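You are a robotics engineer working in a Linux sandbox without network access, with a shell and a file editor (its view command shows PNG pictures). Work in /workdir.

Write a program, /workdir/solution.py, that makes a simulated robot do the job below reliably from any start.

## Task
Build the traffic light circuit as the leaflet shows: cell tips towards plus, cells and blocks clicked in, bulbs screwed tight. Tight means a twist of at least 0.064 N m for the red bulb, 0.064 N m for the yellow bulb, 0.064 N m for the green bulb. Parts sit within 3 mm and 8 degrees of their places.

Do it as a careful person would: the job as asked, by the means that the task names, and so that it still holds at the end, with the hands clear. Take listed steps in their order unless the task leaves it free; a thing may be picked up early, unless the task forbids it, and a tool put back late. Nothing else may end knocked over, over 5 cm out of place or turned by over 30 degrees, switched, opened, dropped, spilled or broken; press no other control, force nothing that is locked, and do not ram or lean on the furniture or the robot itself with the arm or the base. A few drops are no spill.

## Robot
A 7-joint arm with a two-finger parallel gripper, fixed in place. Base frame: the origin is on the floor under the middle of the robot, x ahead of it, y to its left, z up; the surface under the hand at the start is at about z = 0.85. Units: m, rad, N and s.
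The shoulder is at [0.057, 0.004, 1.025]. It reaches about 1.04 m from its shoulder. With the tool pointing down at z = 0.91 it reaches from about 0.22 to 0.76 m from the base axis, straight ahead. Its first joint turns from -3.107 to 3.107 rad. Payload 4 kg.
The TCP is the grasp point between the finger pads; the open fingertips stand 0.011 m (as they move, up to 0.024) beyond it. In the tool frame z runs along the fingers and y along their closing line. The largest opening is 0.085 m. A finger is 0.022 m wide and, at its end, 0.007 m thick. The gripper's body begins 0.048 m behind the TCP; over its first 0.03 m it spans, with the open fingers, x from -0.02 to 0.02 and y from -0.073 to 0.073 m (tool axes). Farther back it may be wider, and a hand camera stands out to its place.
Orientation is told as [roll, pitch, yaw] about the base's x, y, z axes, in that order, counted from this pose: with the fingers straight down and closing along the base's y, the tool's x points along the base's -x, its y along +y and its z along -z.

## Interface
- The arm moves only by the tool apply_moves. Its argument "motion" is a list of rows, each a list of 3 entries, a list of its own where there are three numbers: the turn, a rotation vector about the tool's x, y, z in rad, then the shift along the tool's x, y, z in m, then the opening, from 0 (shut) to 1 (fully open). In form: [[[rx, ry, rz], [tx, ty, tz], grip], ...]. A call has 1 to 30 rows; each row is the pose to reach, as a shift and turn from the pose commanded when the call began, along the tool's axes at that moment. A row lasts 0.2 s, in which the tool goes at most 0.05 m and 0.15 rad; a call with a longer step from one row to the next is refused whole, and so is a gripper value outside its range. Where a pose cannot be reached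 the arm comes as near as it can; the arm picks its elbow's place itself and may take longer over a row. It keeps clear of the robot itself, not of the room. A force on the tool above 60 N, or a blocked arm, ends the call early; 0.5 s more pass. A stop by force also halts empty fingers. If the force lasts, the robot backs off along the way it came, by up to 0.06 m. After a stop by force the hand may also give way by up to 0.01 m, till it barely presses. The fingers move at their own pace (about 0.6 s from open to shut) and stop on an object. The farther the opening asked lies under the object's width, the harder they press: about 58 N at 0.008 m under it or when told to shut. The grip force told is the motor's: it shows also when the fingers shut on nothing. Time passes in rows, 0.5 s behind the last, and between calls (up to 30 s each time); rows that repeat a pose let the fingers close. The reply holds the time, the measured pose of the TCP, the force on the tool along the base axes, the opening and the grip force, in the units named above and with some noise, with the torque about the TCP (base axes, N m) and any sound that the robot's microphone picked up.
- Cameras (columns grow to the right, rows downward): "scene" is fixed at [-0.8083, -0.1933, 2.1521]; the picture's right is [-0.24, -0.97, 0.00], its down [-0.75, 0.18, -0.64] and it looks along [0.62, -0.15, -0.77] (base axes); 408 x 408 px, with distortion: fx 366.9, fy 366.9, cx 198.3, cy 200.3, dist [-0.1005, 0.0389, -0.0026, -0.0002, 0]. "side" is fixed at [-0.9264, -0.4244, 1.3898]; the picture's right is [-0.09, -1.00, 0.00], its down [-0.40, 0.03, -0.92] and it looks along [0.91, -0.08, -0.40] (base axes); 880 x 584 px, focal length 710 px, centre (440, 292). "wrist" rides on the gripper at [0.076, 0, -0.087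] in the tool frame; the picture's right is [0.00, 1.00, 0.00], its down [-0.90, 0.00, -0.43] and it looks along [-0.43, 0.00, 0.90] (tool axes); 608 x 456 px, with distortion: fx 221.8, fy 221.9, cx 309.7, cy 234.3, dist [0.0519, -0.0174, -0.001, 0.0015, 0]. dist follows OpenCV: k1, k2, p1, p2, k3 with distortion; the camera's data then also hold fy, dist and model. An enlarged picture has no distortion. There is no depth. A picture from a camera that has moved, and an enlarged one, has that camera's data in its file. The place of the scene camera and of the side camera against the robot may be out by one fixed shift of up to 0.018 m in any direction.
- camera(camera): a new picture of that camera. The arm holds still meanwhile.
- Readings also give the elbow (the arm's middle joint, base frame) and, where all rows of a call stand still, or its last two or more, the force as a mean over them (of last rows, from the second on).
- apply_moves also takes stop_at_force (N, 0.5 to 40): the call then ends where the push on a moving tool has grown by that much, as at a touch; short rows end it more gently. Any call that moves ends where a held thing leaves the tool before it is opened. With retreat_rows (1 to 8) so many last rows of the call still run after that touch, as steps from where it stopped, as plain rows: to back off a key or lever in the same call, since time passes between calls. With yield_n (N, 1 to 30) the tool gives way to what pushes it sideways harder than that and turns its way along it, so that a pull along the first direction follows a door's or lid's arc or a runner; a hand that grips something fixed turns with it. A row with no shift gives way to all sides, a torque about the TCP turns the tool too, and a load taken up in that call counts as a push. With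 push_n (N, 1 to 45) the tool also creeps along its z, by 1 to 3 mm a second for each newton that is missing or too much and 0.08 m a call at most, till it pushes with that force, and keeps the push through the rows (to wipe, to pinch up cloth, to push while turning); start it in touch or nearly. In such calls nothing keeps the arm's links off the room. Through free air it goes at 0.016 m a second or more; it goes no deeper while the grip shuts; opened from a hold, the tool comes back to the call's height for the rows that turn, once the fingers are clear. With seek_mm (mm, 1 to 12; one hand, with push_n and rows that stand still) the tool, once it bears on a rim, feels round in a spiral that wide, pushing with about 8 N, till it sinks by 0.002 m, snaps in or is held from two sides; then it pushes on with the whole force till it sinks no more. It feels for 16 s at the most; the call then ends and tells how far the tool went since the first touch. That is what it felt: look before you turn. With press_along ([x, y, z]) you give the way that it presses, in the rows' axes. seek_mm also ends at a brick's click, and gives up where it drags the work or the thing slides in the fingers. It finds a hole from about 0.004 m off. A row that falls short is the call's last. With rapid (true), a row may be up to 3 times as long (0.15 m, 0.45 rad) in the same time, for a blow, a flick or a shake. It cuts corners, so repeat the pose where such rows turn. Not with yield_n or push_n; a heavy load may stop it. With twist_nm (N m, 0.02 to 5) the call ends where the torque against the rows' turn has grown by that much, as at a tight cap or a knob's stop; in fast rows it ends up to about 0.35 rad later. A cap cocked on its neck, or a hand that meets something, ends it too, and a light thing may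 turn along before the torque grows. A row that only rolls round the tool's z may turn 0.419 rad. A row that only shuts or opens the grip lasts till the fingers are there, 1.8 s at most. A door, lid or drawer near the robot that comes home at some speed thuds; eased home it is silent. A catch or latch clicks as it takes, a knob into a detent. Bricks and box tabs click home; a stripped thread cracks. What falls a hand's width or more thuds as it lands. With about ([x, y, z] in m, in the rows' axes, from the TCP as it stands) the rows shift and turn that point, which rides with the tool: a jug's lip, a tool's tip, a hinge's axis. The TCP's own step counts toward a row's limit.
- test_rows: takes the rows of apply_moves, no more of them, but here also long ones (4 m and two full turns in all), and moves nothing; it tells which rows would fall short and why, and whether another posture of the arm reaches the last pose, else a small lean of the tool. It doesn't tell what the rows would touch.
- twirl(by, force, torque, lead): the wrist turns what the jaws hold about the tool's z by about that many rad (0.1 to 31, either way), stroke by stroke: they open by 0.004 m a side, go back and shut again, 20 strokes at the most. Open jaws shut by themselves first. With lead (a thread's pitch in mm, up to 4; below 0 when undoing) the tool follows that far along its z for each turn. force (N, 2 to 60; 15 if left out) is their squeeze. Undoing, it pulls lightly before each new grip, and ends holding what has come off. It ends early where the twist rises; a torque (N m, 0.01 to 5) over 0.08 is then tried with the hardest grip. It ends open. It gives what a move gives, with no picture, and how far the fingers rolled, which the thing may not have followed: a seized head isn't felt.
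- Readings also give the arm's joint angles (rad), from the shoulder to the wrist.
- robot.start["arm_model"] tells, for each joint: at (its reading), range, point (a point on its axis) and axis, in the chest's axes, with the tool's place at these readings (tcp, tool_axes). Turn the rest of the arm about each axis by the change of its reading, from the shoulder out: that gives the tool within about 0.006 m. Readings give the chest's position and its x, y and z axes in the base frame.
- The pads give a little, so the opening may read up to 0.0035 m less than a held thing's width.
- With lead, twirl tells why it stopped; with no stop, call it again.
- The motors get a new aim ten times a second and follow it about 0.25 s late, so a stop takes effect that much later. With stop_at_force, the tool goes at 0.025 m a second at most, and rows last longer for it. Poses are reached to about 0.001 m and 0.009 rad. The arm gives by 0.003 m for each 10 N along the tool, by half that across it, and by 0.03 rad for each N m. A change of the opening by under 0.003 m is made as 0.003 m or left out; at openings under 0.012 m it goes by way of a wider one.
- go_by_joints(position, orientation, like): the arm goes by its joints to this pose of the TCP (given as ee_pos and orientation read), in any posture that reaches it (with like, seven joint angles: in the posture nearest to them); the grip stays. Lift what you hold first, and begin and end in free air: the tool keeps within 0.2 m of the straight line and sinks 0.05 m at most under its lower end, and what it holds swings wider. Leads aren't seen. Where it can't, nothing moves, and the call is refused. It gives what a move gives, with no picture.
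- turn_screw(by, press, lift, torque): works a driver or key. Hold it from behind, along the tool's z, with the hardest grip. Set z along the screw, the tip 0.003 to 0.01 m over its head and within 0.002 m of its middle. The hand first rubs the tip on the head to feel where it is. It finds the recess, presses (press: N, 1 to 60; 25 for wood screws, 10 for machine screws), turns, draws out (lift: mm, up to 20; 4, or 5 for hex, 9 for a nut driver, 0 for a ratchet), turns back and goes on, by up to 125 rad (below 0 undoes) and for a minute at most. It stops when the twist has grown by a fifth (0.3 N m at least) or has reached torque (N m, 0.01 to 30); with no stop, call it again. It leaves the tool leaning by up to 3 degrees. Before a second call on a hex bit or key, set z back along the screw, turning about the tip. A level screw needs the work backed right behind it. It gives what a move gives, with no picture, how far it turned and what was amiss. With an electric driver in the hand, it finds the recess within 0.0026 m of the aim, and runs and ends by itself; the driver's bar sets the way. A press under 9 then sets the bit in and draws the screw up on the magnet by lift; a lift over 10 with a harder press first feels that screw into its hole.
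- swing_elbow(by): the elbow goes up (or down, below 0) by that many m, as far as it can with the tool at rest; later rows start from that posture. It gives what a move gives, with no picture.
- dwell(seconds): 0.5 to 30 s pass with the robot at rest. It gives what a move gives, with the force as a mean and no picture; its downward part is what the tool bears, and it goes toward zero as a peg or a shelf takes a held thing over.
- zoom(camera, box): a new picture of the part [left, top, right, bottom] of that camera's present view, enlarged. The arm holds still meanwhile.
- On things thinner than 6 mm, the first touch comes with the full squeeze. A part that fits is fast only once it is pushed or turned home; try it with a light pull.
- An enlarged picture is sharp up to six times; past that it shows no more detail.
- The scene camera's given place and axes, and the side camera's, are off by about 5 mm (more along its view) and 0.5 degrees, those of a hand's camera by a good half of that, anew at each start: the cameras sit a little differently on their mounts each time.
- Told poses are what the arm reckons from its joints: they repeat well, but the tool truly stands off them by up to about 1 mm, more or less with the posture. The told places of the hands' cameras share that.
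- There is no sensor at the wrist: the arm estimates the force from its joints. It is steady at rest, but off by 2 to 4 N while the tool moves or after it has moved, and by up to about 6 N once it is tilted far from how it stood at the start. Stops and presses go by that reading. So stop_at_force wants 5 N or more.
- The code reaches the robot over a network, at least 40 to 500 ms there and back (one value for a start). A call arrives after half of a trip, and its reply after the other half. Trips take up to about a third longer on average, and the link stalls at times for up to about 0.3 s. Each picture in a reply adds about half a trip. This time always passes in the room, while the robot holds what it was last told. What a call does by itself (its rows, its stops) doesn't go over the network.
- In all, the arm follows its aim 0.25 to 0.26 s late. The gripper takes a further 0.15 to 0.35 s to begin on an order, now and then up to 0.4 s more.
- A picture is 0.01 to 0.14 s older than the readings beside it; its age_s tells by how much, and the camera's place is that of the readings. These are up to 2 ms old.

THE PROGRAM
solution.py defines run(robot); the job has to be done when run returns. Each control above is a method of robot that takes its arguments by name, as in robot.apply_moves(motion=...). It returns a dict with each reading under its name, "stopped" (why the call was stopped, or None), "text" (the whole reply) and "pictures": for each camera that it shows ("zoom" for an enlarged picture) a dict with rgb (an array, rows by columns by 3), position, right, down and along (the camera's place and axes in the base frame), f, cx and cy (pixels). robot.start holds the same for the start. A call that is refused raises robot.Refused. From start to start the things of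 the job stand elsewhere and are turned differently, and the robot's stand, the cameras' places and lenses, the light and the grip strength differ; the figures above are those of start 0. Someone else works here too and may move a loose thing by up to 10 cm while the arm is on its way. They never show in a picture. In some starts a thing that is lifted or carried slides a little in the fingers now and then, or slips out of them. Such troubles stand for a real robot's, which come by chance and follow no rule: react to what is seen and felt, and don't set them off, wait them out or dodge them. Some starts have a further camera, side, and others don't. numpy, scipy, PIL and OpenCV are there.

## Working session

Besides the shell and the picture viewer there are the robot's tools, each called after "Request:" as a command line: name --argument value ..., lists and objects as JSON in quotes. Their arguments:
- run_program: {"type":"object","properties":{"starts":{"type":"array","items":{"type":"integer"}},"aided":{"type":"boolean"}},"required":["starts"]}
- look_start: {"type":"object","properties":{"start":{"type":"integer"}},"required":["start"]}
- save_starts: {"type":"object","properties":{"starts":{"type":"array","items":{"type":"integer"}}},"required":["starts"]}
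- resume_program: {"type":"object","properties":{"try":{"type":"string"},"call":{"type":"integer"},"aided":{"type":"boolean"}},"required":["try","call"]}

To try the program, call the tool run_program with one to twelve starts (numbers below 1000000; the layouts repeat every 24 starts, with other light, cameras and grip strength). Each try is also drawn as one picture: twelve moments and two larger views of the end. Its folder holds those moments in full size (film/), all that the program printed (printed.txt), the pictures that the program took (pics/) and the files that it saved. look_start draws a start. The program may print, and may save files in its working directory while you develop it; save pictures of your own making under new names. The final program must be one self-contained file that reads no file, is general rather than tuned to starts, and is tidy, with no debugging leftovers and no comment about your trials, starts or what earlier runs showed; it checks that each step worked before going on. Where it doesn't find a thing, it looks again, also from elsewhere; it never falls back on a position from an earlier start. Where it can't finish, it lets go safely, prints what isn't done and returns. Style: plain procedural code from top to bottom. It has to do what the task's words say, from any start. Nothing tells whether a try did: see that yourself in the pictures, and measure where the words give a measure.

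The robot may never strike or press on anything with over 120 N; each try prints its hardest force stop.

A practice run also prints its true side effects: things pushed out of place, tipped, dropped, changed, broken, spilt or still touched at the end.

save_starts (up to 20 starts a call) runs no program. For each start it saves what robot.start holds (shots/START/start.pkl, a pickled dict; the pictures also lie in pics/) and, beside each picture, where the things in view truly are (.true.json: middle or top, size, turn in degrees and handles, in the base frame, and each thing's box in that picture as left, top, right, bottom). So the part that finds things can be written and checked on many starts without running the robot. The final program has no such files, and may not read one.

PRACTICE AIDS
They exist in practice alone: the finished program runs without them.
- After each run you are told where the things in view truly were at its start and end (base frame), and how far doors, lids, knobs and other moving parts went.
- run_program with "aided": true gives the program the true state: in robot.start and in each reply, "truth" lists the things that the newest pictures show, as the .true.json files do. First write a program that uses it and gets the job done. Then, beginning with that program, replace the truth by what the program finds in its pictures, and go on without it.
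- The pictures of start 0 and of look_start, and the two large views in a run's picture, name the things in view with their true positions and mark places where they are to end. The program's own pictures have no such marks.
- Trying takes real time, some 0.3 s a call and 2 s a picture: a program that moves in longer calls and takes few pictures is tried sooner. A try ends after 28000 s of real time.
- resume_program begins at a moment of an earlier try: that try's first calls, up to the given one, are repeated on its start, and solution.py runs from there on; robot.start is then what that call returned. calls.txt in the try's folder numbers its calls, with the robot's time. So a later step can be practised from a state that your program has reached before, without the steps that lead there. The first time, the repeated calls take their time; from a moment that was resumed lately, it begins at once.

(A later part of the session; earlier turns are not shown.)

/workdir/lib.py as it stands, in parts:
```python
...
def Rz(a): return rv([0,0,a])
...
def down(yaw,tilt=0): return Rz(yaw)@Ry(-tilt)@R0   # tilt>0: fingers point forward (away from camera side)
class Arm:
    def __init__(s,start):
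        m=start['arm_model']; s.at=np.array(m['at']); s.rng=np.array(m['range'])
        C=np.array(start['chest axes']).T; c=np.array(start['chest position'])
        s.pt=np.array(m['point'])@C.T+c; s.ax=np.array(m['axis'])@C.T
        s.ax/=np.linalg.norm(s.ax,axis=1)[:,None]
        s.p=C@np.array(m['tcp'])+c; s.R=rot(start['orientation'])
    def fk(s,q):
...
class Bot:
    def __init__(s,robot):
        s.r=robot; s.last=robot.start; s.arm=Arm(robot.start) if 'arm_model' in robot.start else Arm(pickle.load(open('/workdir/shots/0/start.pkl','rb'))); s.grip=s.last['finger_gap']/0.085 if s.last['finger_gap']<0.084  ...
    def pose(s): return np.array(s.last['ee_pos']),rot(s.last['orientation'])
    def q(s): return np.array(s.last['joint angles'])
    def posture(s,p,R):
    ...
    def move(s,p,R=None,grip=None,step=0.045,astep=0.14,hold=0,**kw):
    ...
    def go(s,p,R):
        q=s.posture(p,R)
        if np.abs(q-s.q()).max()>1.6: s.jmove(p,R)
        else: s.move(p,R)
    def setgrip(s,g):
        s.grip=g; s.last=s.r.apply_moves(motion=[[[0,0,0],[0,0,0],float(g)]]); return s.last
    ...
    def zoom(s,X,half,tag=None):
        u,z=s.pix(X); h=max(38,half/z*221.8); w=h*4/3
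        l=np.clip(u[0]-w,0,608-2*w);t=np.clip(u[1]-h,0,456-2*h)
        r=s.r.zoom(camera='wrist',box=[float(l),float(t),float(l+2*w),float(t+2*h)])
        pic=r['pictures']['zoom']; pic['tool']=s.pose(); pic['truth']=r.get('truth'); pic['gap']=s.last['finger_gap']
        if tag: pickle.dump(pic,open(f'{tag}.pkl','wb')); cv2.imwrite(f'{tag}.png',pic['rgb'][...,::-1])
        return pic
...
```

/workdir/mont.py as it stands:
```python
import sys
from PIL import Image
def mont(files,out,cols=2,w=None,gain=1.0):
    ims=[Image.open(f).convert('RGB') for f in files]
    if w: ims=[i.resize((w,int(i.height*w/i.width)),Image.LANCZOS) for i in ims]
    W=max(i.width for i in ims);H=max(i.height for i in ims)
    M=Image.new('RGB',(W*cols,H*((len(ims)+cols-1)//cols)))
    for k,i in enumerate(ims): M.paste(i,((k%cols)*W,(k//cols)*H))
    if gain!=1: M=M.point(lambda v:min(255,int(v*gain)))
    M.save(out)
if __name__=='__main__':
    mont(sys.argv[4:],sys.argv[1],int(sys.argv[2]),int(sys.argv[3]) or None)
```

Request:
run_program --starts '[2]'

```text
start 2: the program ran to its end; ended at 43 s after 31 calls; force stops 0; side effects: none; picture: runs/006_start2/film.png
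truly, at the start (base frame, m): circuit board middle [0.315, -0.329, 0.871], turned -136.0 degrees; round cell middle [0.047, -0.506, 0.881], turned -178.0 degrees; round cell middle [0.137, -0.556, 0.881], turned 146.0 degrees; fuse block middle [0.041, -0.58, 0.875], turned -132.0 degrees; red bulb holder middle [0.619, -0.168, 0.879], turned -130.0 degrees; yellow bulb holder middle [0.568, -0.229, 0.879], turned -130.0 degrees; green bulb holder middle [0.67, -0.106, 0.879], turned -130.0 degrees; red bulb middle [0.18, -0.597, 0.877], turned -132.0 degrees; yellow bulb middle [0.233, -0.537, 0.877], turned -132.0 degrees; green bulb middle [0.127, -0.657, 0.877], turned -132.0 degrees; red button block middle [0.418, -0.214, 0.862], turned -150.0 degrees; yellow button block middle [0.51, 0.022, 0.862], turned 100.0 degrees; green button block middle [0.535, -0.097, 0.876], turned -130.0 degrees; plug block board middle [0.577, -0.132, 0.859], turned -130.0 degrees; board marker middle [0.498, -0.4, 0.859], turned 49.0 degrees; parcel tape roll middle [0.771, -0.219, 0.874], turned 45.0 degrees
truly, at the end (base frame, m): circuit board middle [0.315, -0.329, 0.871], turned -136.0 degrees; round cell middle [0.047, -0.506, 0.881], turned -178.0 degrees; round cell middle [0.137, -0.556, 0.881], turned 146.0 degrees; fuse block middle [0.041, -0.58, 0.875], turned -132.0 degrees; red bulb holder middle [0.619, -0.168, 0.879], turned -130.0 degrees; yellow bulb holder middle [0.568, -0.229, 0.879], turned -130.0 degrees; green bulb holder middle [0.67, -0.106, 0.879], turned -130.0 degrees; red bulb middle [0.18, -0.597, 0.877], turned -132.0 degrees; yellow bulb middle [0.233, -0.537, 0.877], turned -132.0 degrees; green bulb middle [0.127, -0.657, 0.877],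 turned -132.0 degrees; red button block middle [0.418, -0.214, 0.862], turned -150.0 degrees; yellow button block middle [0.51, 0.022, 0.862], turned 100.0 degrees; green button block middle [0.535, -0.097, 0.876], turned -130.0 degrees; board marker middle [0.498, -0.4, 0.859], turned 49.0 degrees; big barcoded slide box middle [0.431, -0.587, 0.877], turned -131.0 degrees; bulb board middle [0.135, -0.557, 0.862], turned -132.0 degrees
[1.2596 0.5235 1.4476] [-0.7157 -0.59   -0.3737]
gbj 9.272804021835327 16.7 [-0.51   0.243 -0.035  1.754 -0.436  1.018  2.944]
1 0.0853
0.6 0.0512
0.28 0.0244
0.0 0.0
gbj 3.518744945526123 5.699999999999999 [-0.466  0.241  0.017  1.756 -0.45   1.021  1.386]
1 0.0853
0.6 0.0512
0.28 0.024
0.0 0.0
gbj 1.1180493831634521 2.200000000000003 0.14300000000000002 [0.     0.0002 0.0006]
gbj 1.3428888320922852 1.5999999999999943 0.311 [-0.0003 -0.0006 -0.0007]
gbj 1.8634381294250488 2.200000000000003 0.4989999999999999 [-0.0011  0.0003  0.0001]
```

```bash
cd /workdir; d=$(ls -d runs/* | tail -1); cat > /tmp/g.py <<E
from lib import *
def proj(pic,X):
    d=X-pic['position']; z=d@pic['along']
    return np.stack([pic['f']*(d@pic['right'])/z+pic['cx'],pic['f']*(d@pic['down'])/z+pic['cy']],-1)
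def ortho(tag,ax,a0,a1,z0,z1,s):
    pic=pickle.load(open(f'$d/{tag}.pkl','rb'));p,R=pic['tool']
    g=np.mgrid[z0:z1:1/s,a0:a1:1/s]/1000
    X=p+g[1][...,None]*R[:,ax]+g[0][...,None]*R[:,2]
    u=proj(pic,X).astype(np.float32); m=cv2.remap(pic['rgb'],u[...,0],u[...,1],cv2.INTER_CUBIC)
    m=(255*(m/255)**0.6).astype(np.uint8)
    st=20 if s>2 else 40
    for x in range(-120,121,st):
        cv2.line(m,(int((x-a0)*s),0),(int((x-a0)*s),2000),(0,255,255),1);cv2.putText(m,str(x),(int((x-a0)*s),12),0,0.4,(255,0,0))
    for z in range(-320,41,st):
        cv2.line(m,(0,int((z-z0)*s)),(2000,int((z-z0)*s)),(0,255,255),1);cv2.putText(m,str(z),(0,int((z-z0)*s)),0,0.4,(255,0,0))
    cv2.imwrite(f'pics/{tag}.png',m[...,::-1]);return f'pics/{tag}.png'
from mont import mont
mont([ortho('g0_0.28',0,-60,120,-130,40,3),ortho('g1_1',1,-90,90,-130,40,3),ortho('g1_0.6',1,-90,90,-130,40,3),ortho('g1_0.28',1,-90,90,-130,40,3),ortho('g0_all',0,-150,200,-300,40,1.5),ortho('g1_all',1,-170,170,-300,40,1.5)],'pics/m.png',3)
E
PYTHONPATH=. python3 /tmp/g.py
```

```text
Traceback (most recent call last):
  File "/tmp/g.py", line 1, in <module>
    from lib import *
  File "/workdir/lib.py", line 1, in <module>
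    import numpy as np, time, pickle, cv2
ModuleNotFoundError: No module named 'cv2'
```

View /workdir/pics/m.png

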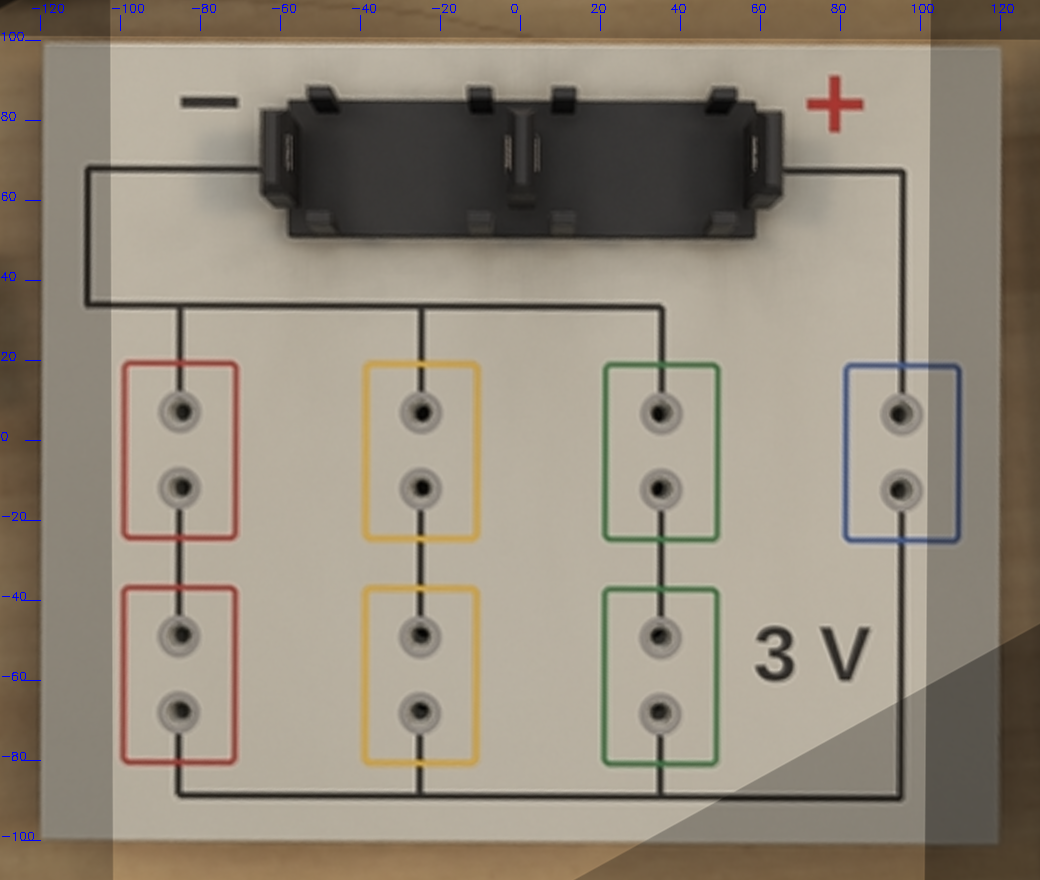

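```bash
cd /workdir; python3 - < /tmp/g.py
```

```text
(no output)
```

View /workdir/pics/m.png

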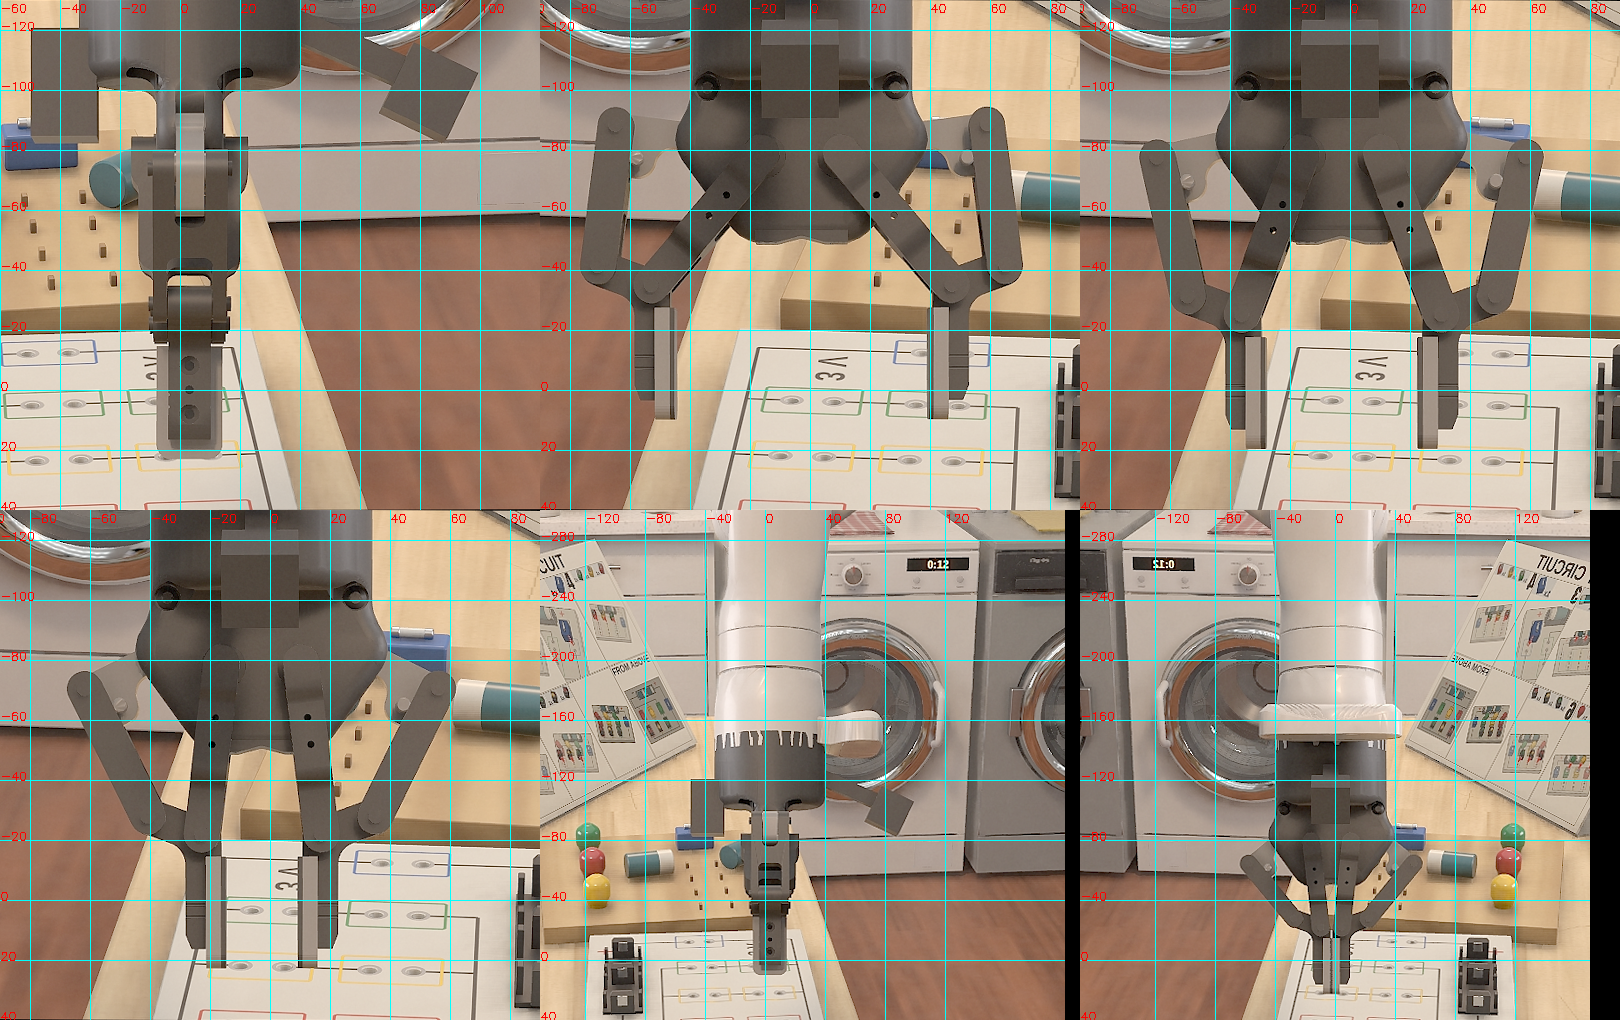

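```bash
cd /workdir
cat > solution.py <<'E'
import sys; sys.path.insert(0,'/workdir')
from lib import *
def extra(r):
    skip=('stopped','text','clock','ee_pos','orientation','wrist_force','wrist_torque','finger_gap','grip_force','joint angles','elbow',"joints allow a turn about the tool's z of",'chest position','chest axes','truth','pictures','mean force')
    return {k:v for k,v in r.items() if k not in skip},r['stopped']
def run(robot):
    B=Bot(robot); T=robot.start['truth']
    def get(n,k=0): t=[t for t in T if t['name']==n][k]; return np.array(t['centre']),np.radians(t['yaw'])
    by=np.radians(-139.2); bc=np.array([0.306,-0.324,0.870])+Rz(by)@[0.0001,-0.0007,0]
    def exact(p,R):
        B.move(p,R); B.move(p,R,hold=1)
    def transit(p,R):
        a,Ra=B.pose(); B.move([a[0],a[1],1.02]); B.go(np.array([p[0],p[1],1.02]),R)
    def pick(tag,p,yaw,g=0.0):
        R=down(yaw); transit(p,R); B.move(p+[0,0,0.04],R,grip=0.5); B.zoom(p-[0,0,0.013],0.035,tag+'_pre'); exact(p,R); r=B.setgrip(g); print(tag,'gap',r['finger_gap'],r['grip_force'])
        r=B.move(p+[0,0,0.03],step=0.01); print('lift',r['wrist_force'],extra(r)); B.zoom(p+[0,0,0.017],0.035,tag+'_hand')
    def put(tag,p,yaw,n,fmax=50):
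        R=down(yaw); transit(p,R); exact(p+[0,0,n*0.001+0.005],R); B.zoom(p,0.045,tag+'_hover')
        B.move(p+[0,0,n*0.001],R,hold=2); f0=np.array(B.last['mean force'])
        for k in range(n+18):
            r=robot.apply_moves(motion=[[[0,0,0],[0,0,0.001],B.grip]]*3); B.last=r; f=np.array(r['mean force'])-f0
            print('  dz %.1f'%((r['ee_pos'][2]-p[2])*1000),np.round(f,1),extra(r) if extra(r)!=({},None) else '')
            if abs(f[2])>fmax or r['stopped']: break
        B.zoom(p,0.045,tag+'_in')
    def leave(tag,X):
        B.move(B.pose()[0]+[0,0,0.001]); B.setgrip(0.45); B.move(B.pose()[0]+[0,0,0.06]); pic=B.zoom(X,0.04,tag+'_done'); print([t for t in pic['truth'] if np.linalg.norm(t['centre']-X)<0.03])
    for k in (0,1):
        X,y=get('round cell',k); pick(f'cell{k}',X+[0,0,0.0135],y+np.pi)
        P=bc+Rz(by)@[0.028*(1-2*k),0.068,0.016]; put(f'cell{k}',P+[0,0,0.0135],by+np.pi,22,40); leave(f'cell{k}',P)
    for n,tag,x,yy in (('fuse block','fuse',0.095,-0.002),('red bulb holder','holder',-0.085,-0.002)):
        X,y=get(n); pick(tag,np.array([X[0],X[1],0.868+0.0265]),y+np.pi/2)
        P=bc+Rz(by)@[x,yy,0]; put(tag,P+[0,0,0.0265],by+np.pi/2,14,40); leave(tag,P+[0,0,0.01])
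    X,y=get('red bulb'); pick('bulb',np.array([X[0],X[1],0.868+0.010+0.0235]),by+np.pi/2,0.024/0.085)
    P=bc+Rz(by)@[-0.085,-0.002,0.034]; put('bulb',P+[0,0,0.0335],by+np.pi/2,15,6)
    for k in range(3):
        r=robot.twirl(by=6.3,force=15,torque=0.08,lead=2); B.last=r; print(r['text']); pic=B.zoom(P,0.04,f'twirl{k}'); print([t for t in pic['truth'] if np.linalg.norm(t['centre']-P)<0.03])
E
```

```text
(no output)
```

Request:
run_program --starts '[0]' --aided true

```text
start 0: the program ran to its end; ended at 440 s after 259 calls; force stops 0; side effects: none; picture: runs/007_start0/film.png
truly, at the start (base frame, m): circuit board middle [0.306, -0.324, 0.871], turned -139.0 degrees; round cell middle [0.084, -0.362, 0.881], turned 77.0 degrees; round cell middle [0.019, -0.475, 0.881], turned 138.0 degrees; fuse block middle [-0.005, -0.517, 0.875], turned -138.0 degrees; red bulb holder middle [0.548, -0.138, 0.879], turned -135.0 degrees; yellow bulb holder middle [0.725, -0.072, 0.871], turned 161.0 degrees; green bulb holder middle [0.605, -0.081, 0.879], turned -135.0 degrees; red bulb middle [0.132, -0.548, 0.877], turned -138.0 degrees; yellow bulb middle [0.191, -0.494, 0.877], turned -138.0 degrees; green bulb middle [0.073, -0.602, 0.877], turned -138.0 degrees; red button block middle [0.414, -0.117, 0.876], turned -135.0 degrees; yellow button block middle [0.451, -0.243, 0.865], turned -135.0 degrees; green button block middle [0.588, 0.062, 0.862], turned -158.0 degrees; plug block board middle [0.509, -0.099, 0.859], turned -135.0 degrees; parcel tape roll middle [0.735, -0.184, 0.874], turned 45.0 degrees; board marker middle [0.463, -0.364, 0.859], turned 49.0 degrees
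truly, at the end (base frame, m): circuit board middle [0.306, -0.324, 0.871], turned -140.0 degrees; round cell middle [0.328, -0.394, 0.887], turned -139.0 degrees; round cell middle [0.372, -0.357, 0.887], turned -139.0 degrees; fuse block middle [0.232, -0.384, 0.878], turned -140.0 degrees; red bulb holder middle [0.369, -0.267, 0.882], turned -139.0 degrees; yellow bulb holder middle [0.725, -0.072, 0.871], turned 161.0 degrees; green bulb holder middle [0.604, -0.082, 0.879], turned -135.0 degrees; red bulb middle [0.369, -0.267, 0.915], turned -135.0 degrees; yellow bulb middle [0.192, -0.494, 0.878], turned -138.0 degrees; green bulb middle [0.074, -0.602, 0.878], turned -138.0 degrees; red button block middle [0.414, -0.117, 0.876], turned -135.0 degrees; yellow button block middle [0.451, -0.243, 0.865], turned -135.0 degrees; green button block middle [0.588, 0.062, 0.862], turned -158.0 degrees; board marker middle [0.463, -0.364, 0.859], turned 49.0 degrees; plug block board middle [0.509, -0.099, 0.859], turned -135.0 degrees; big barcoded slide box middle [0.396, -0.552, 0.877], turned -131.0 degrees
6] 
  dz 5.6 [-0.8 -0.3  0.1] 
  dz 5.6 [-1.  -0.2  0.8] 
  dz 5.6 [-1.2  0.   3.5] 
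  dz 5.5 [-1.6  0.3  5.6] 
  dz 5.5 [-2.   0.7  7.6] 
clock: 396.6
ee_pos: [0.369, -0.2683, 0.9405]
orientation: [0.005, 0.004, 2.264]
wrist_force: [0.0, 0.2, -0.8]
mean force: [-0.12, 0.42, -0.56]
wrist_torque: [-0.3, 0.06, -0.06]
finger_gap: 0.0388
grip_force: 0.0
joint angles: [-0.339, 0.368, 0.506, 1.806, -0.202, 1.016, 0.045]
elbow: [0.2039, -0.0571, 1.416]
chest position: [-0.0001, -0.0001, 1.0248]
chest axes: [[1.0, 0.0, 0.0], [0.0, 1.0, 0.0], [0.0, 0.0, 1.0]]
fingers rolled: 6.301
strokes: 3
[{'name': 'red bulb holder', 'centre': [0.369, -0.267, 0.882], 'size': [0.024, 0.04, 0.046], 'yaw': -140.0, 'tilt': 0, 'foot_top_z': [0.859, 0.905]}, {'name': 'red bulb', 'centre': [0.369, -0.267, 0.917], 'size': [0.027, 0.027, 0.045], 'yaw': -139.0, 'tilt': 0, 'foot_top_z': [0.894, 0.94]}]
clock: 427.5
ee_pos: [0.3696, -0.2672, 0.9389]
orientation: [-0.005, -0.007, 0.349]
wrist_force: [-0.4, 0.2, 1.0]
mean force: [-0.41, 0.44, 0.9]
wrist_torque: [0.05, -0.45, -0.13]
finger_gap: 0.0388
grip_force: 0.1
joint angles: [-0.059, 0.45, 0.927, 1.826, -0.415, 1.065, -1.648]
elbow: [0.2472, -0.019, 1.401]
chest position: [-0.0001, -0.0001, 1.0248]
chest axes: [[1.0, 0.0, 0.0], [0.0, 1.0, 0.0], [0.0, 0.0, 1.0]]
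fingers rolled: 5.637
strokes: 4
stopped: the twist at the wrist rose to the torque asked for
[{'name': 'red bulb holder', 'centre': [0.369, -0.267, 0.883], 'size': [0.024, 0.04, 0.046], 'yaw': -139.0, 'tilt': 0, 'foot_top_z': [0.859, 0.906]}, {'name': 'red bulb', 'centre': [0.369, -0.267, 0.915], 'size': [0.027, 0.027, 0.045], 'yaw': -129.0, 'tilt': 0, 'foot_top_z': [0.893, 0.938]}]
clock: 439.9
ee_pos: [0.3696, -0.2673, 0.9391]
orientation: [-0.005, -0.009, 0.279]
wrist_force: [-0.8, -0.3, -1.5]
mean force: [-0.75, -0.36, -1.64]
wrist_torque: [-0.11, -0.39, 0.08]
finger_gap: 0.0388
grip_force: 0.0
joint angles: [-0.051, 0.454, 0.944, 1.827, -0.424, 1.068, -1.707]
elbow: [0.249, -0.018, 1.4009]
chest position: [-0.0001, -0.0001, 1.0248]
chest axes: [[1.0, 0.0, 0.0], [0.0, 1.0, 0.0], [0.0, 0.0, 1.0]]
fingers rolled: 0.035
strokes: 2
stopped: the twist at the wrist rose to the torque asked for
[{'name': 'red bulb holder', 'centre': [0.369, -0.267, 0.882], 'size': [0.024, 0.04, 0.046], 'yaw': -139.0, 'tilt': 0, 'foot_top_z': [0.859, 0.906]}, {'name': 'red bulb', 'centre': [0.369, -0.267, 0.915], 'size': [0.027, 0.027, 0.045], 'yaw': -135.0, 'tilt': 0, 'foot_top_z': [0.893, 0.938]}]
```

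```bash
cd /workdir; d=$(ls -d runs/* | tail -1); grep -v -e chest -e elbow -e 'joint angles' $d/printed.txt | awk '/^  dz/{printf "%s |", $0; next}{print}' | tr -s ' ' | cut -c1-1400
```

```text
cell0 gap 0.0252 58.0
lift [0.1, -1.0, -1.4] ({}, None)
 dz 21.1 [-0.4 0.2 0.2] | dz 19.9 [-0.4 0.1 0.3] | dz 18.7 [-0.5 0.6 0.2] | dz 18.8 [-0.6 0.8 0.3] | dz 17.3 [-0.4 0.8 0.3] | dz 16.3 [0.1 0.8 0.3] | dz 15.1 [-0.4 0.1 0.6] | dz 15.2 [-0.7 -0.2 0.3] | dz 13.9 [-0.2 -0.6 0.7] | dz 12.6 [0.3 0.4 0.3] | dz 11.3 [0.2 0.4 0.1] | dz 10.6 [ 0.1 -1.6 0.7] | dz 10.2 [ 0.2 -2.4 1.7] | dz 9.5 [ 0.4 -2.4 3.2] | dz 9.4 [ 0.3 -2.1 4. ] | dz 9.0 [ 0.1 -1.9 5.4] | dz 9.0 [-0.3 -1.5 6.2] | dz 8.1 [-0.2 -2.1 6.4] | dz 7.9 [-0.9 -1.1 9.6] | dz 7.9 [-0.9 -1.1 9.6] | dz 3.7 [-0.2 -1.9 6.2] | dz 3.0 [-0.1 -1.9 4.4] | dz 3.0 [-0.5 -1.4 6.2] | dz 2.9 [-0.8 -0.9 7.9] | dz 0.6 [-0.6 -1.1 5.8] ({'heard': 'snap'}, None) | dz 0.6 [-1.3 -2. 7.7] | dz 0.6 [-1.7 -1.5 9.5] | dz 0.6 [-2. -1.1 11.2] | dz 0.6 [-2.3 -0.6 13.1] | dz 0.6 [-2.6 -0.1 14.9] | dz 0.6 [-3. 0.3 16.7] | dz 0.6 [-3.3 0.8 18.5] | dz 0.6 [-3.6 1.3 20.3] | dz 0.6 [-4. 1.8 22.1] | dz 0.6 [-4.3 2.2 23.8] | dz 0.6 [-4.6 2.6 25.6] | dz 0.6 [-5. 3. 27.4] | dz 0.6 [-5.3 3.5 29.2] | dz 0.6 [-5.6 4. 31. ] | dz 0.5 [-5.9 4.4 32.8] |[{'name': 'round cell', 'centre': [0.329, -0.394, 0.887], 'size': [0.05, 0.026, 0.026], 'yaw': -139.0, 'tilt': 1, 'foot_top_z': [0.874, 0.9]}]
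cell1 gap 0.0257 57.6
lift [1.1, 1.3, -1.8] ({}, None)
 dz 20.5 [ 0.3 0.2 -0.3] | dz 20.5 [ 0.4 0.3 -0.4] | dz 19.0 [0.3 0.4 0. ] | dz 17.6 [0.1 0.3 0.2] | dz 16.4 [-0.4 -0.3 -0.4] | dz 16.1 [-0.4 -0.5 -0.6] | dz 14.9 [-0.7 0. -0.4] | dz 13.9 [-1.1 -0.3 0.1] | dz 12.5 [-1.1 0.1 0.7] | dz 11.5 [0.2 1.2 1. ] | dz 11.2 [1.5 2.1 2. ] | dz 11.1 [1.4 2.2 2.5] | dz 10.7 [1.4 2.6 4. ] | dz 10.5 [1.1 1.4 4.2] | dz 9.8 [1.1 2.3 6. ] | dz 9.2 [1. 2.2 6.5] | dz 9.2 [0.8 2.4 7.9] | dz 9.0 [0.5 2.8 9.4] | dz 5.2 [1.3 2. 5.7] | dz 4.4 [2.1 1.3 4.2] | dz 4.4 [1.8 1.9 6.2] | dz 2.4 [1.3 2.1 4.4] ({'heard': 'snap'}, None) | dz 2.3 [0.9 2.6 6.3] | dz 2.3 [0.6 3. 8.1] | dz 2.3 [ 0.3 3.6 10. ] | dz 2.3 [-0. 4.2 11.7] | dz 2.2 [-0.3 4.7 13.5] | dz 2.2 [-0.6 5.3 15.4] | dz 2.2 [-0.9 5.8 17.2] | dz 2.1 [-1.3 6.3 19. ] | dz 2.1 [-1.8 6.6 20.8] | dz 2.1 [-2.2 7. 22.7] | dz 2.1 [-2.7 7.4 24.4] | dz 2.1 [-3. 7.7 26.2] | dz 2.1 [-3.5 8.1 28. ] | dz 2.1 [-3.8 8.4 29.7] | dz 2.1 [-4.3 8.8 31.6] | dz 2.0 [-3.1 8.4 33. ] | dz 2.0 [-3.4 8.6 34.4] | dz 1.4 [-3.8 8.9 36. ] |[{'name': 'round cell', 'centre': [0.372, -0.357, 0.887], 'size': [0.05, 0.026, 0.026], 'yaw': -139.0, 'tilt': 14, 'foot_top_z': [0.871, 0.902]}]
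fuse gap 0.024 57.7
lift [-1.0, -0.2, -0.3] ({}, None)
 dz 13.5 [-0.6 -0.3 0.2] | dz 12.5 [-0.4 -0.5 0.2] | dz 11.3 [-0.4 -0.7 -0.1] | dz 10.3 [-0. -0.9 0.5] | dz 9.2 [-0.4 -0.6 0.6] | dz 8.2 [-0.4 0. 0.8] | dz 7.2 [-0. 0.2 0.4] | dz 6.1 [0.3 0. 0.6] | dz 5.1 [ 0.8 -0.4 0.6] | dz 4.1 [ 1.4 -0. 0.8] | dz 3.4 [ 1.4 -0.2 1.1] | dz 3.3 [ 1.2 -0. 3.2] | dz 3.3 [0.9 0.5 5.4] | dz 3.3 [0.7 1. 7.4] | dz 3.2 [0.5 1.5 9.6] | dz 3.2 [ 0.3 2. 11.6] | dz 3.2 [ 0.2 2.4 13.6] | dz 3.1 [-0. 2.9 15.5] | dz 3.1 [-0. 2.9 15.6] | dz 3.1 [-0.2 3.3 17.7] | dz 1.9 [-0.7 3.9 18.8] ({'heard': 'snap'}, None) | dz 1.9 [-1.6 4.7 21.5] | dz 1.8 [-1.2 4.6 22. ] | dz 1.8 [-2.9 5.6 24.3] | dz 1.8 [-1.5 5.6 26. ] | dz 1.8 [-3.3 6.6 28.4] | dz 1.8 [-1.9 6.5 30.2] | dz 1.8 [-2. 7. 32.2] | dz 1.8 [-2.2 7.5 34.2] | dz 1.8 [-2.4 8. 36.3] | dz 1.8 [-4.2 9.1 38.7] | dz 1.8 [-2.8 9. 40.4] |[{'name': 'fuse block', 'centre': [0.232, -0.384, 0.878], 'size': [0.024, 0.04, 0.038], 'yaw': -140.0, 'tilt': 0, 'foot_top_z': [0.859, 0.897]}]
holder gap 0.024 57.7
lift [-0.5, -0.5, -0.8] ({}, None)
 dz 12.5 [-0. 0.3 0.2] | dz 11.5 [-0.5 0.9 -0.2] | dz 10.8 [-0.2 0.7 0.7] | dz 10.4 [-0.5 0.9 1.9] | dz 9.6 [-0.7 0.9 3.6] | dz 9.3 [-0.9 1.2 4.3] | dz 8.6 [-0.8 1.5 5.5] | dz 8.2 [-1.1 1.1 6.5] | dz 6.2 [-1.1 0.2 5.6] | dz 6.2 [-1.2 0. 5.5] | dz 6.1 [-1.6 0.2 7.5] | dz 5.8 [-2. 0.5 9.1] | dz 5.2 [-2.7 0.9 10.8] | dz 4.8 [-3.4 1.3 12.8] | dz 4.7 [-2.3 1.2 13.2] | dz 4.7 [-2.5 1.6 14.7] | dz 4.3 [-2.7 1.9 16.5] | dz 4.1 [-3.3 2.4 18.9] | dz 0.1 [-2.7 1.1 13.9] ({'heard': 'snap'}, None) | dz 0.1 [-2.6 0.4 11.7] | dz 0.1 [-3.5 0.7 14.1] | dz 0.1 [-3.4 0.9 16.6] | dz 0.1 [-3.3 0.8 19. ] | dz 0.0 [-3.5 1.9 21. ] | dz -0.1 [-3.8 1.2 23.1] | dz -0.2 [-4.1 1.8 25.1] | dz -0.3 [-3.7 2.6 27. ] | dz -0.4 [-3.8 2.8 29.3] | dz -0.6 [-4.2 3.7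 31.4] | dz -0.8 [-4.7 3.9 33.2] | dz -0.9 [-5.1 4.2 35.4] | dz -1.0 [-5.5 4.4 37.4] |[{'name': 'red bulb holder', 'centre': [0.369, -0.267, 0.882], 'size': [0.024, 0.04, 0.046], 'yaw': -139.0, 'tilt': 0, 'foot_top_z': [0.859, 0.905]}]
bulb gap 0.0269 16.8
lift [1.3, -0.1, 0.3] ({}, None)
 dz 14.4 [-0.1 -0.5 0.3] | dz 13.6 [-0.1 -0.7 0.2] | dz 12.3 [-0.2 -0.7 -0.2] | dz 11.2 [-0. -0.6 0.2] | dz 10.5 [ 0.3 -0.8 0.5] | dz 9.2 [-0.1 -0.5 1.1] | dz 8.2 [-0.4 -0.7 0.8] | dz 7.1 [-0.2 -0.6 0.6] | dz 5.6 [-0.8 -0.3 0.1] | dz 5.6 [-1. -0.2 0.8] | dz 5.6 [-1.2 0. 3.5] | dz 5.5 [-1.6 0.3 5.6] | dz 5.5 [-2. 0.7 7.6] |clock: 396.6
ee_pos: [0.369, -0.2683, 0.9405]
orientation: [0.005, 0.004, 2.264]
wrist_force: [0.0, 0.2, -0.8]
mean force: [-0.12, 0.42, -0.56]
wrist_torque: [-0.3, 0.06, -0.06]
finger_gap: 0.0388
grip_force: 0.0
fingers rolled: 6.301
strokes: 3
[{'name': 'red bulb holder', 'centre': [0.369, -0.267, 0.882], 'size': [0.024, 0.04, 0.046], 'yaw': -140.0, 'tilt': 0, 'foot_top_z': [0.859, 0.905]}, {'name': 'red bulb', 'centre': [0.369, -0.267, 0.917], 'size': [0.027, 0.027, 0.045], 'yaw': -139.0, 'tilt': 0, 'foot_top_z': [0.894, 0.94]}]
clock: 427.5
ee_pos: [0.3696, -0.2672, 0.9389]
orientation: [-0.005, -0.007, 0.349]
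wrist_force: [-0.4, 0.2, 1.0]
mean force: [-0.41, 0.44, 0.9]
wrist_torque: [0.05, -0.45, -0.13]
finger_gap: 0.0388
grip_force: 0.1
fingers rolled: 5.637
strokes: 4
stopped: the twist at the wrist rose to the torque asked for
[{'name': 'red bulb holder', 'centre': [0.369, -0.267, 0.883], 'size': [0.024, 0.04, 0.046], 'yaw': -139.0, 'tilt': 0, 'foot_top_z': [0.859, 0.906]}, {'name': 'red bulb', 'centre': [0.369, -0.267, 0.915], 'size': [0.027, 0.027, 0.045], 'yaw': -129.0, 'tilt': 0, 'foot_top_z': [0.893, 0.938]}]
clock: 439.9
ee_pos: [0.3696, -0.2673, 0.9391]
orientation: [-0.005, -0.009, 0.279]
wrist_force: [-0.8, -0.3, -1.5]
mean force: [-0.75, -0.36, -1.64]
wrist_torque: [-0.11, -0.39, 0.08]
finger_gap: 0.0388
grip_force: 0.0
fingers rolled: 0.035
strokes: 2
stopped: the twist at the wrist rose to the torque asked for
[{'name': 'red bulb holder', 'centre': [0.369, -0.267, 0.882], 'size': [0.024, 0.04, 0.046], 'yaw': -139.0, 'tilt': 0, 'foot_top_z': [0.859, 0.906]}, {'name': 'red bulb', 'centre': [0.369, -0.267, 0.915], 'size': [0.027, 0.027, 0.045], 'yaw': -135.0, 'tilt': 0, 'foot_top_z': [0.893, 0.938]}]
```

```bash
cd /workdir
d=runs/007_start0; python3 mont.py pics/m.png 4 400 $d/cell0_{pre,hover,in,done}.png $d/holder_{pre,hover,in,done}.png $d/bulb_{pre,hand,hover}.png $d/twirl2.png; tail -12 $d/calls.txt
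```

```text
248 368.6 s apply_moves
249 369.9 s apply_moves
250 371.1 s apply_moves
251 372.4 s apply_moves
252 373.6 s apply_moves
253 373.8 s zoom
254 396.6 s twirl
255 396.8 s zoom
256 427.5 s twirl
257 427.6 s zoom
258 439.9 s twirl
259 440.1 s zoom
```

View /workdir/pics/m.png

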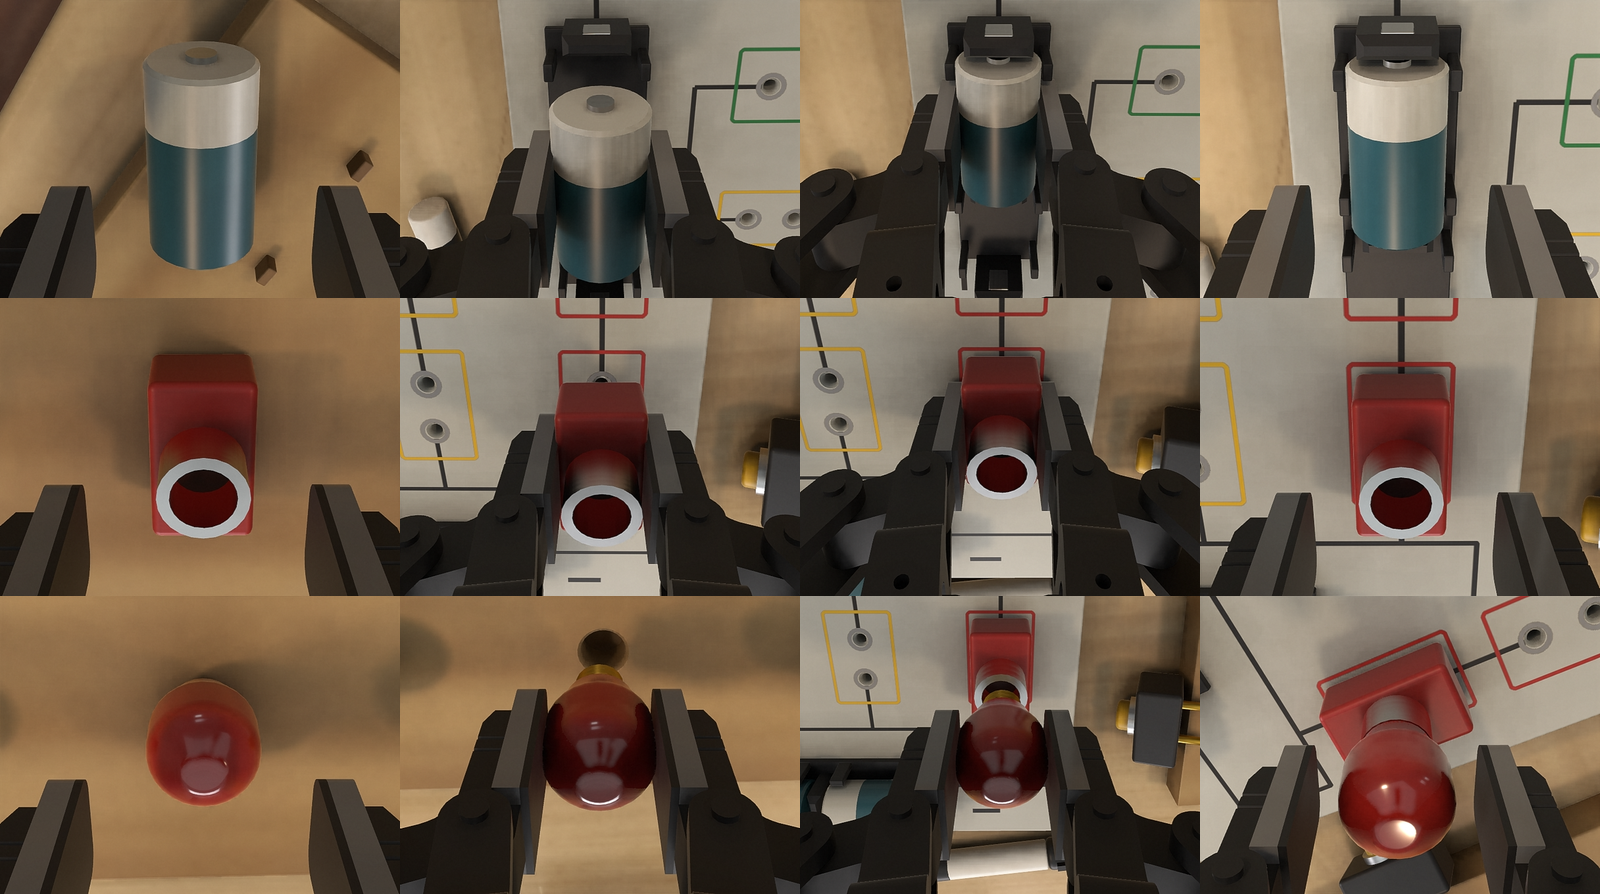

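```bash
cd /workdir; cat > solution.py <<'E'
import sys; sys.path.insert(0,'/workdir')
from lib import *
def run(robot):
    r=robot.dwell(seconds=0.5); P=np.array([0.369,-0.267,0.915])
    def tr():
        t=robot.zoom(camera='wrist',box=[200,150,420,315])['truth']
        return [(x['name'][:14],x['yaw'],x['centre'][2]) for x in t if x['name'] in('red bulb','red bulb holder','circuit board')]
    print(r['wrist_torque'],r['orientation'],tr())
    g=0.021/0.085
    r=robot.apply_moves(motion=[[[0,0,0],[0,0,0],g]]); print(r['finger_gap'],r['grip_force'],r['wrist_torque'],r['orientation'],tr())
    for k in range(40):
        r=robot.apply_moves(motion=[[[0,0,0.03],[0,0,0],g]]*2); print(k,r['wrist_torque'][2],r['orientation'][2],r.get('heard',''),r['stopped'] or '',tr() if k%3==0 else '')
E
```

```text
(no output)
```

Request:
resume_program --try "007_start0" --call 257 --aided true

```text
start 0: the program ran to its end; ended at 478 s after 58 calls; force stops 0; side effects: lights bulb red is still touched; picture: runs/008_start0/film.png
truly, at the start (base frame, m): circuit board middle [0.306, -0.324, 0.871], turned -139.0 degrees; round cell middle [0.084, -0.362, 0.881], turned 77.0 degrees; round cell middle [0.019, -0.475, 0.881], turned 138.0 degrees; fuse block middle [-0.005, -0.517, 0.875], turned -138.0 degrees; red bulb holder middle [0.548, -0.138, 0.879], turned -135.0 degrees; yellow bulb holder middle [0.725, -0.072, 0.871], turned 161.0 degrees; green bulb holder middle [0.605, -0.081, 0.879], turned -135.0 degrees; red bulb middle [0.132, -0.548, 0.877], turned -138.0 degrees; yellow bulb middle [0.191, -0.494, 0.877], turned -138.0 degrees; green bulb middle [0.073, -0.602, 0.877], turned -138.0 degrees; red button block middle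 [0.414, -0.117, 0.876], turned -135.0 degrees; yellow button block middle [0.451, -0.243, 0.865], turned -135.0 degrees; green button block middle [0.588, 0.062, 0.862], turned -158.0 degrees; plug block board middle [0.509, -0.099, 0.859], turned -135.0 degrees; parcel tape roll middle [0.735, -0.184, 0.874], turned 45.0 degrees; board marker middle [0.463, -0.364, 0.859], turned 49.0 degrees
truly, at the end (base frame, m): circuit board middle [0.306, -0.324, 0.871], turned -140.0 degrees; round cell middle [0.328, -0.394, 0.887], turned -139.0 degrees; round cell middle [0.372, -0.357, 0.887], turned -139.0 degrees; fuse block middle [0.232, -0.384, 0.878], turned -140.0 degrees; red bulb holder middle [0.369, -0.267, 0.883], turned -140.0 degrees; yellow bulb holder middle [0.725, -0.072, 0.871], turned 161.0 degrees; green bulb holder middle [0.604, -0.082, 0.879], turned -135.0 degrees; red bulb middle [0.369, -0.266, 0.916], turned -139.0 degrees; yellow bulb middle [0.192, -0.494, 0.878], turned -138.0 degrees; green bulb middle [0.074, -0.602, 0.878], turned -138.0 degrees; red button block middle [0.414, -0.117, 0.876], turned -135.0 degrees; yellow button block middle [0.451, -0.243, 0.865], turned -135.0 degrees; green button block middle [0.588, 0.062, 0.862], turned -158.0 degrees; board marker middle [0.463, -0.364, 0.859], turned 49.0 degrees; plug block board middle [0.509, -0.099, 0.859], turned -135.0 degrees; big barcoded slide box middle [0.396, -0.552, 0.877], turned -131.0 degrees
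[0.03, -0.45, -0.13] [-0.005, -0.007, 0.349] [('circuit board', -140.0, 0.871), ('red bulb holde', -139.0, 0.883), ('red bulb', -129.0, 0.915)]
0.0269 28.3 [0.01, -0.45, -0.13] [-0.005, -0.007, 0.349] [('circuit board', -140.0, 0.871), ('red bulb holde', -139.0, 0.883), ('red bulb', -129.0, 0.915)]
0 0.14 0.326   [('circuit board', -140.0, 0.871), ('red bulb holde', -140.0, 0.883), ('red bulb', -130.0, 0.915)]
1 -0.06 0.295   
2 -0.02 0.264   
3 0.13 0.231   [('circuit board', -140.0, 0.871), ('red bulb holde', -140.0, 0.883), ('red bulb', -136.0, 0.915)]
4 0.21 0.204   
5 0.24 0.183   
6 0.29 0.148   [('circuit board', -140.0, 0.871), ('red bulb holde', -141.0, 0.883), ('red bulb', -139.0, 0.915)]
7 0.35 0.122   
8 0.32 0.093   
9 0.24 0.061   [('circuit board', -140.0, 0.871), ('red bulb holde', -140.0, 0.883), ('red bulb', -138.0, 0.915)]
10 0.31 0.031   
11 0.35 0.005   
12 0.38 -0.032   [('circuit board', -140.0, 0.871), ('red bulb holde', -141.0, 0.883), ('red bulb', -139.0, 0.915)]
13 0.45 -0.054   
14 0.27 -0.089   
15 0.49 -0.115   [('circuit board', -140.0, 0.871), ('red bulb holde', -141.0, 0.883), ('red bulb', -139.0, 0.915)]
16 0.39 -0.147   
17 0.26 -0.18   
18 0.23 -0.206   [('circuit board', -140.0, 0.871), ('red bulb holde', -140.0, 0.883), ('red bulb', -139.0, 0.915)]
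19 0.39 -0.244   
20 0.4 -0.27   
21 0.31 -0.3   [('circuit board', -140.0, 0.871), ('red bulb holde', -141.0, 0.883), ('red bulb', -139.0, 0.915)]
22 0.36 -0.325   
23 0.44 -0.359   
24 0.27 -0.393   [('circuit board', -140.0, 0.871), ('red bulb holde', -141.0, 0.883), ('red bulb', -139.0, 0.915)]
25 0.28 -0.415   
26 0.23 -0.45   
27 0.4 -0.475   [('circuit board', -140.0, 0.871), ('red bulb holde', -141.0, 0.883), ('red bulb', -139.0, 0.915)]
28 0.51 -0.51   
29 0.23 -0.541   
30 0.39 -0.567   [('circuit board', -140.0, 0.871), ('red bulb holde', -140.0, 0.883), ('red bulb', -138.0, 0.915)]
31 0.11 -0.6   
32 0.54 -0.629   
33 0.26 -0.658   [('circuit board', -140.0, 0.871), ('red bulb holde', -141.0, 0.883), ('red bulb', -139.0, 0.916)]
34 0.24 -0.692   
35 0.26 -0.716   
36 0.24 -0.75   [('circuit board', -140.0, 0.871), ('red bulb holde', -141.0, 0.883), ('red bulb', -139.0, 0.916)]
37 0.41 -0.782   
38 0.45 -0.806   
39 0.3 -0.84   [('circuit board', -140.0, 0.871), ('red bulb holde', -141.0, 0.883), ('red bulb', -139.0, 0.916)]
```

```bash
cd /workdir; d=$(ls -d runs/* | tail -1); head -14 $d/printed.txt
```

```text
[0.03, -0.45, -0.13] [-0.005, -0.007, 0.349] [('circuit board', -140.0, 0.871), ('red bulb holde', -139.0, 0.883), ('red bulb', -129.0, 0.915)]
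0.0269 28.3 [0.01, -0.45, -0.13] [-0.005, -0.007, 0.349] [('circuit board', -140.0, 0.871), ('red bulb holde', -139.0, 0.883), ('red bulb', -129.0, 0.915)]
0 0.14 0.326   [('circuit board', -140.0, 0.871), ('red bulb holde', -140.0, 0.883), ('red bulb', -130.0, 0.915)]
1 -0.06 0.295   
2 -0.02 0.264   
3 0.13 0.231   [('circuit board', -140.0, 0.871), ('red bulb holde', -140.0, 0.883), ('red bulb', -136.0, 0.915)]
4 0.21 0.204   
5 0.24 0.183   
6 0.29 0.148   [('circuit board', -140.0, 0.871), ('red bulb holde', -141.0, 0.883), ('red bulb', -139.0, 0.915)]
7 0.35 0.122   
8 0.32 0.093   
9 0.24 0.061   [('circuit board', -140.0, 0.871), ('red bulb holde', -140.0, 0.883), ('red bulb', -138.0, 0.915)]
10 0.31 0.031   
11 0.35 0.005   
```

```bash
cd /workdir; cat > solution.py <<'E'
import sys; sys.path.insert(0,'/workdir')
from lib import *
def run(robot):
    def tr():
        t=robot.zoom(camera='wrist',box=[200,150,420,315])['truth']
        return [(x['yaw'],x['centre'][2]) for x in t if x['name'] in('red bulb','red bulb holder','circuit board')]
    for w,a in ((25.5,0.0),(25.5,0.06),(25.5,0.06),(25.5,0.2),(25.5,0.2),(24,0.2),(24,0.2),(21,0.3),(18,0.4),(0,0.4),(0,0.4)):
        g=w/85
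        r=robot.apply_moves(motion=[[[0,0,0],[0,0,0],g]]); t0=r['wrist_torque'][2]; gf=r['grip_force']
        r=robot.apply_moves(motion=[[[0,0,a*k/6],[0,0,0],g] for k in (1,2,3,4,5,6,6)]); t1=r['wrist_torque'][2]; h=r.get('heard','')
        t2=robot.dwell(seconds=0.5)['wrist_torque'][2]
        r=robot.apply_moves(motion=[[[0,0,0],[0,0,0],0.42]]); t3=r['wrist_torque'][2]
        t4=robot.dwell(seconds=0.5)['wrist_torque'][2]
        print(w,a,gf,'before',t0,'loaded',t1,t2,'open',t3,t4,h,tr())
E
```

```text
(no output)
```

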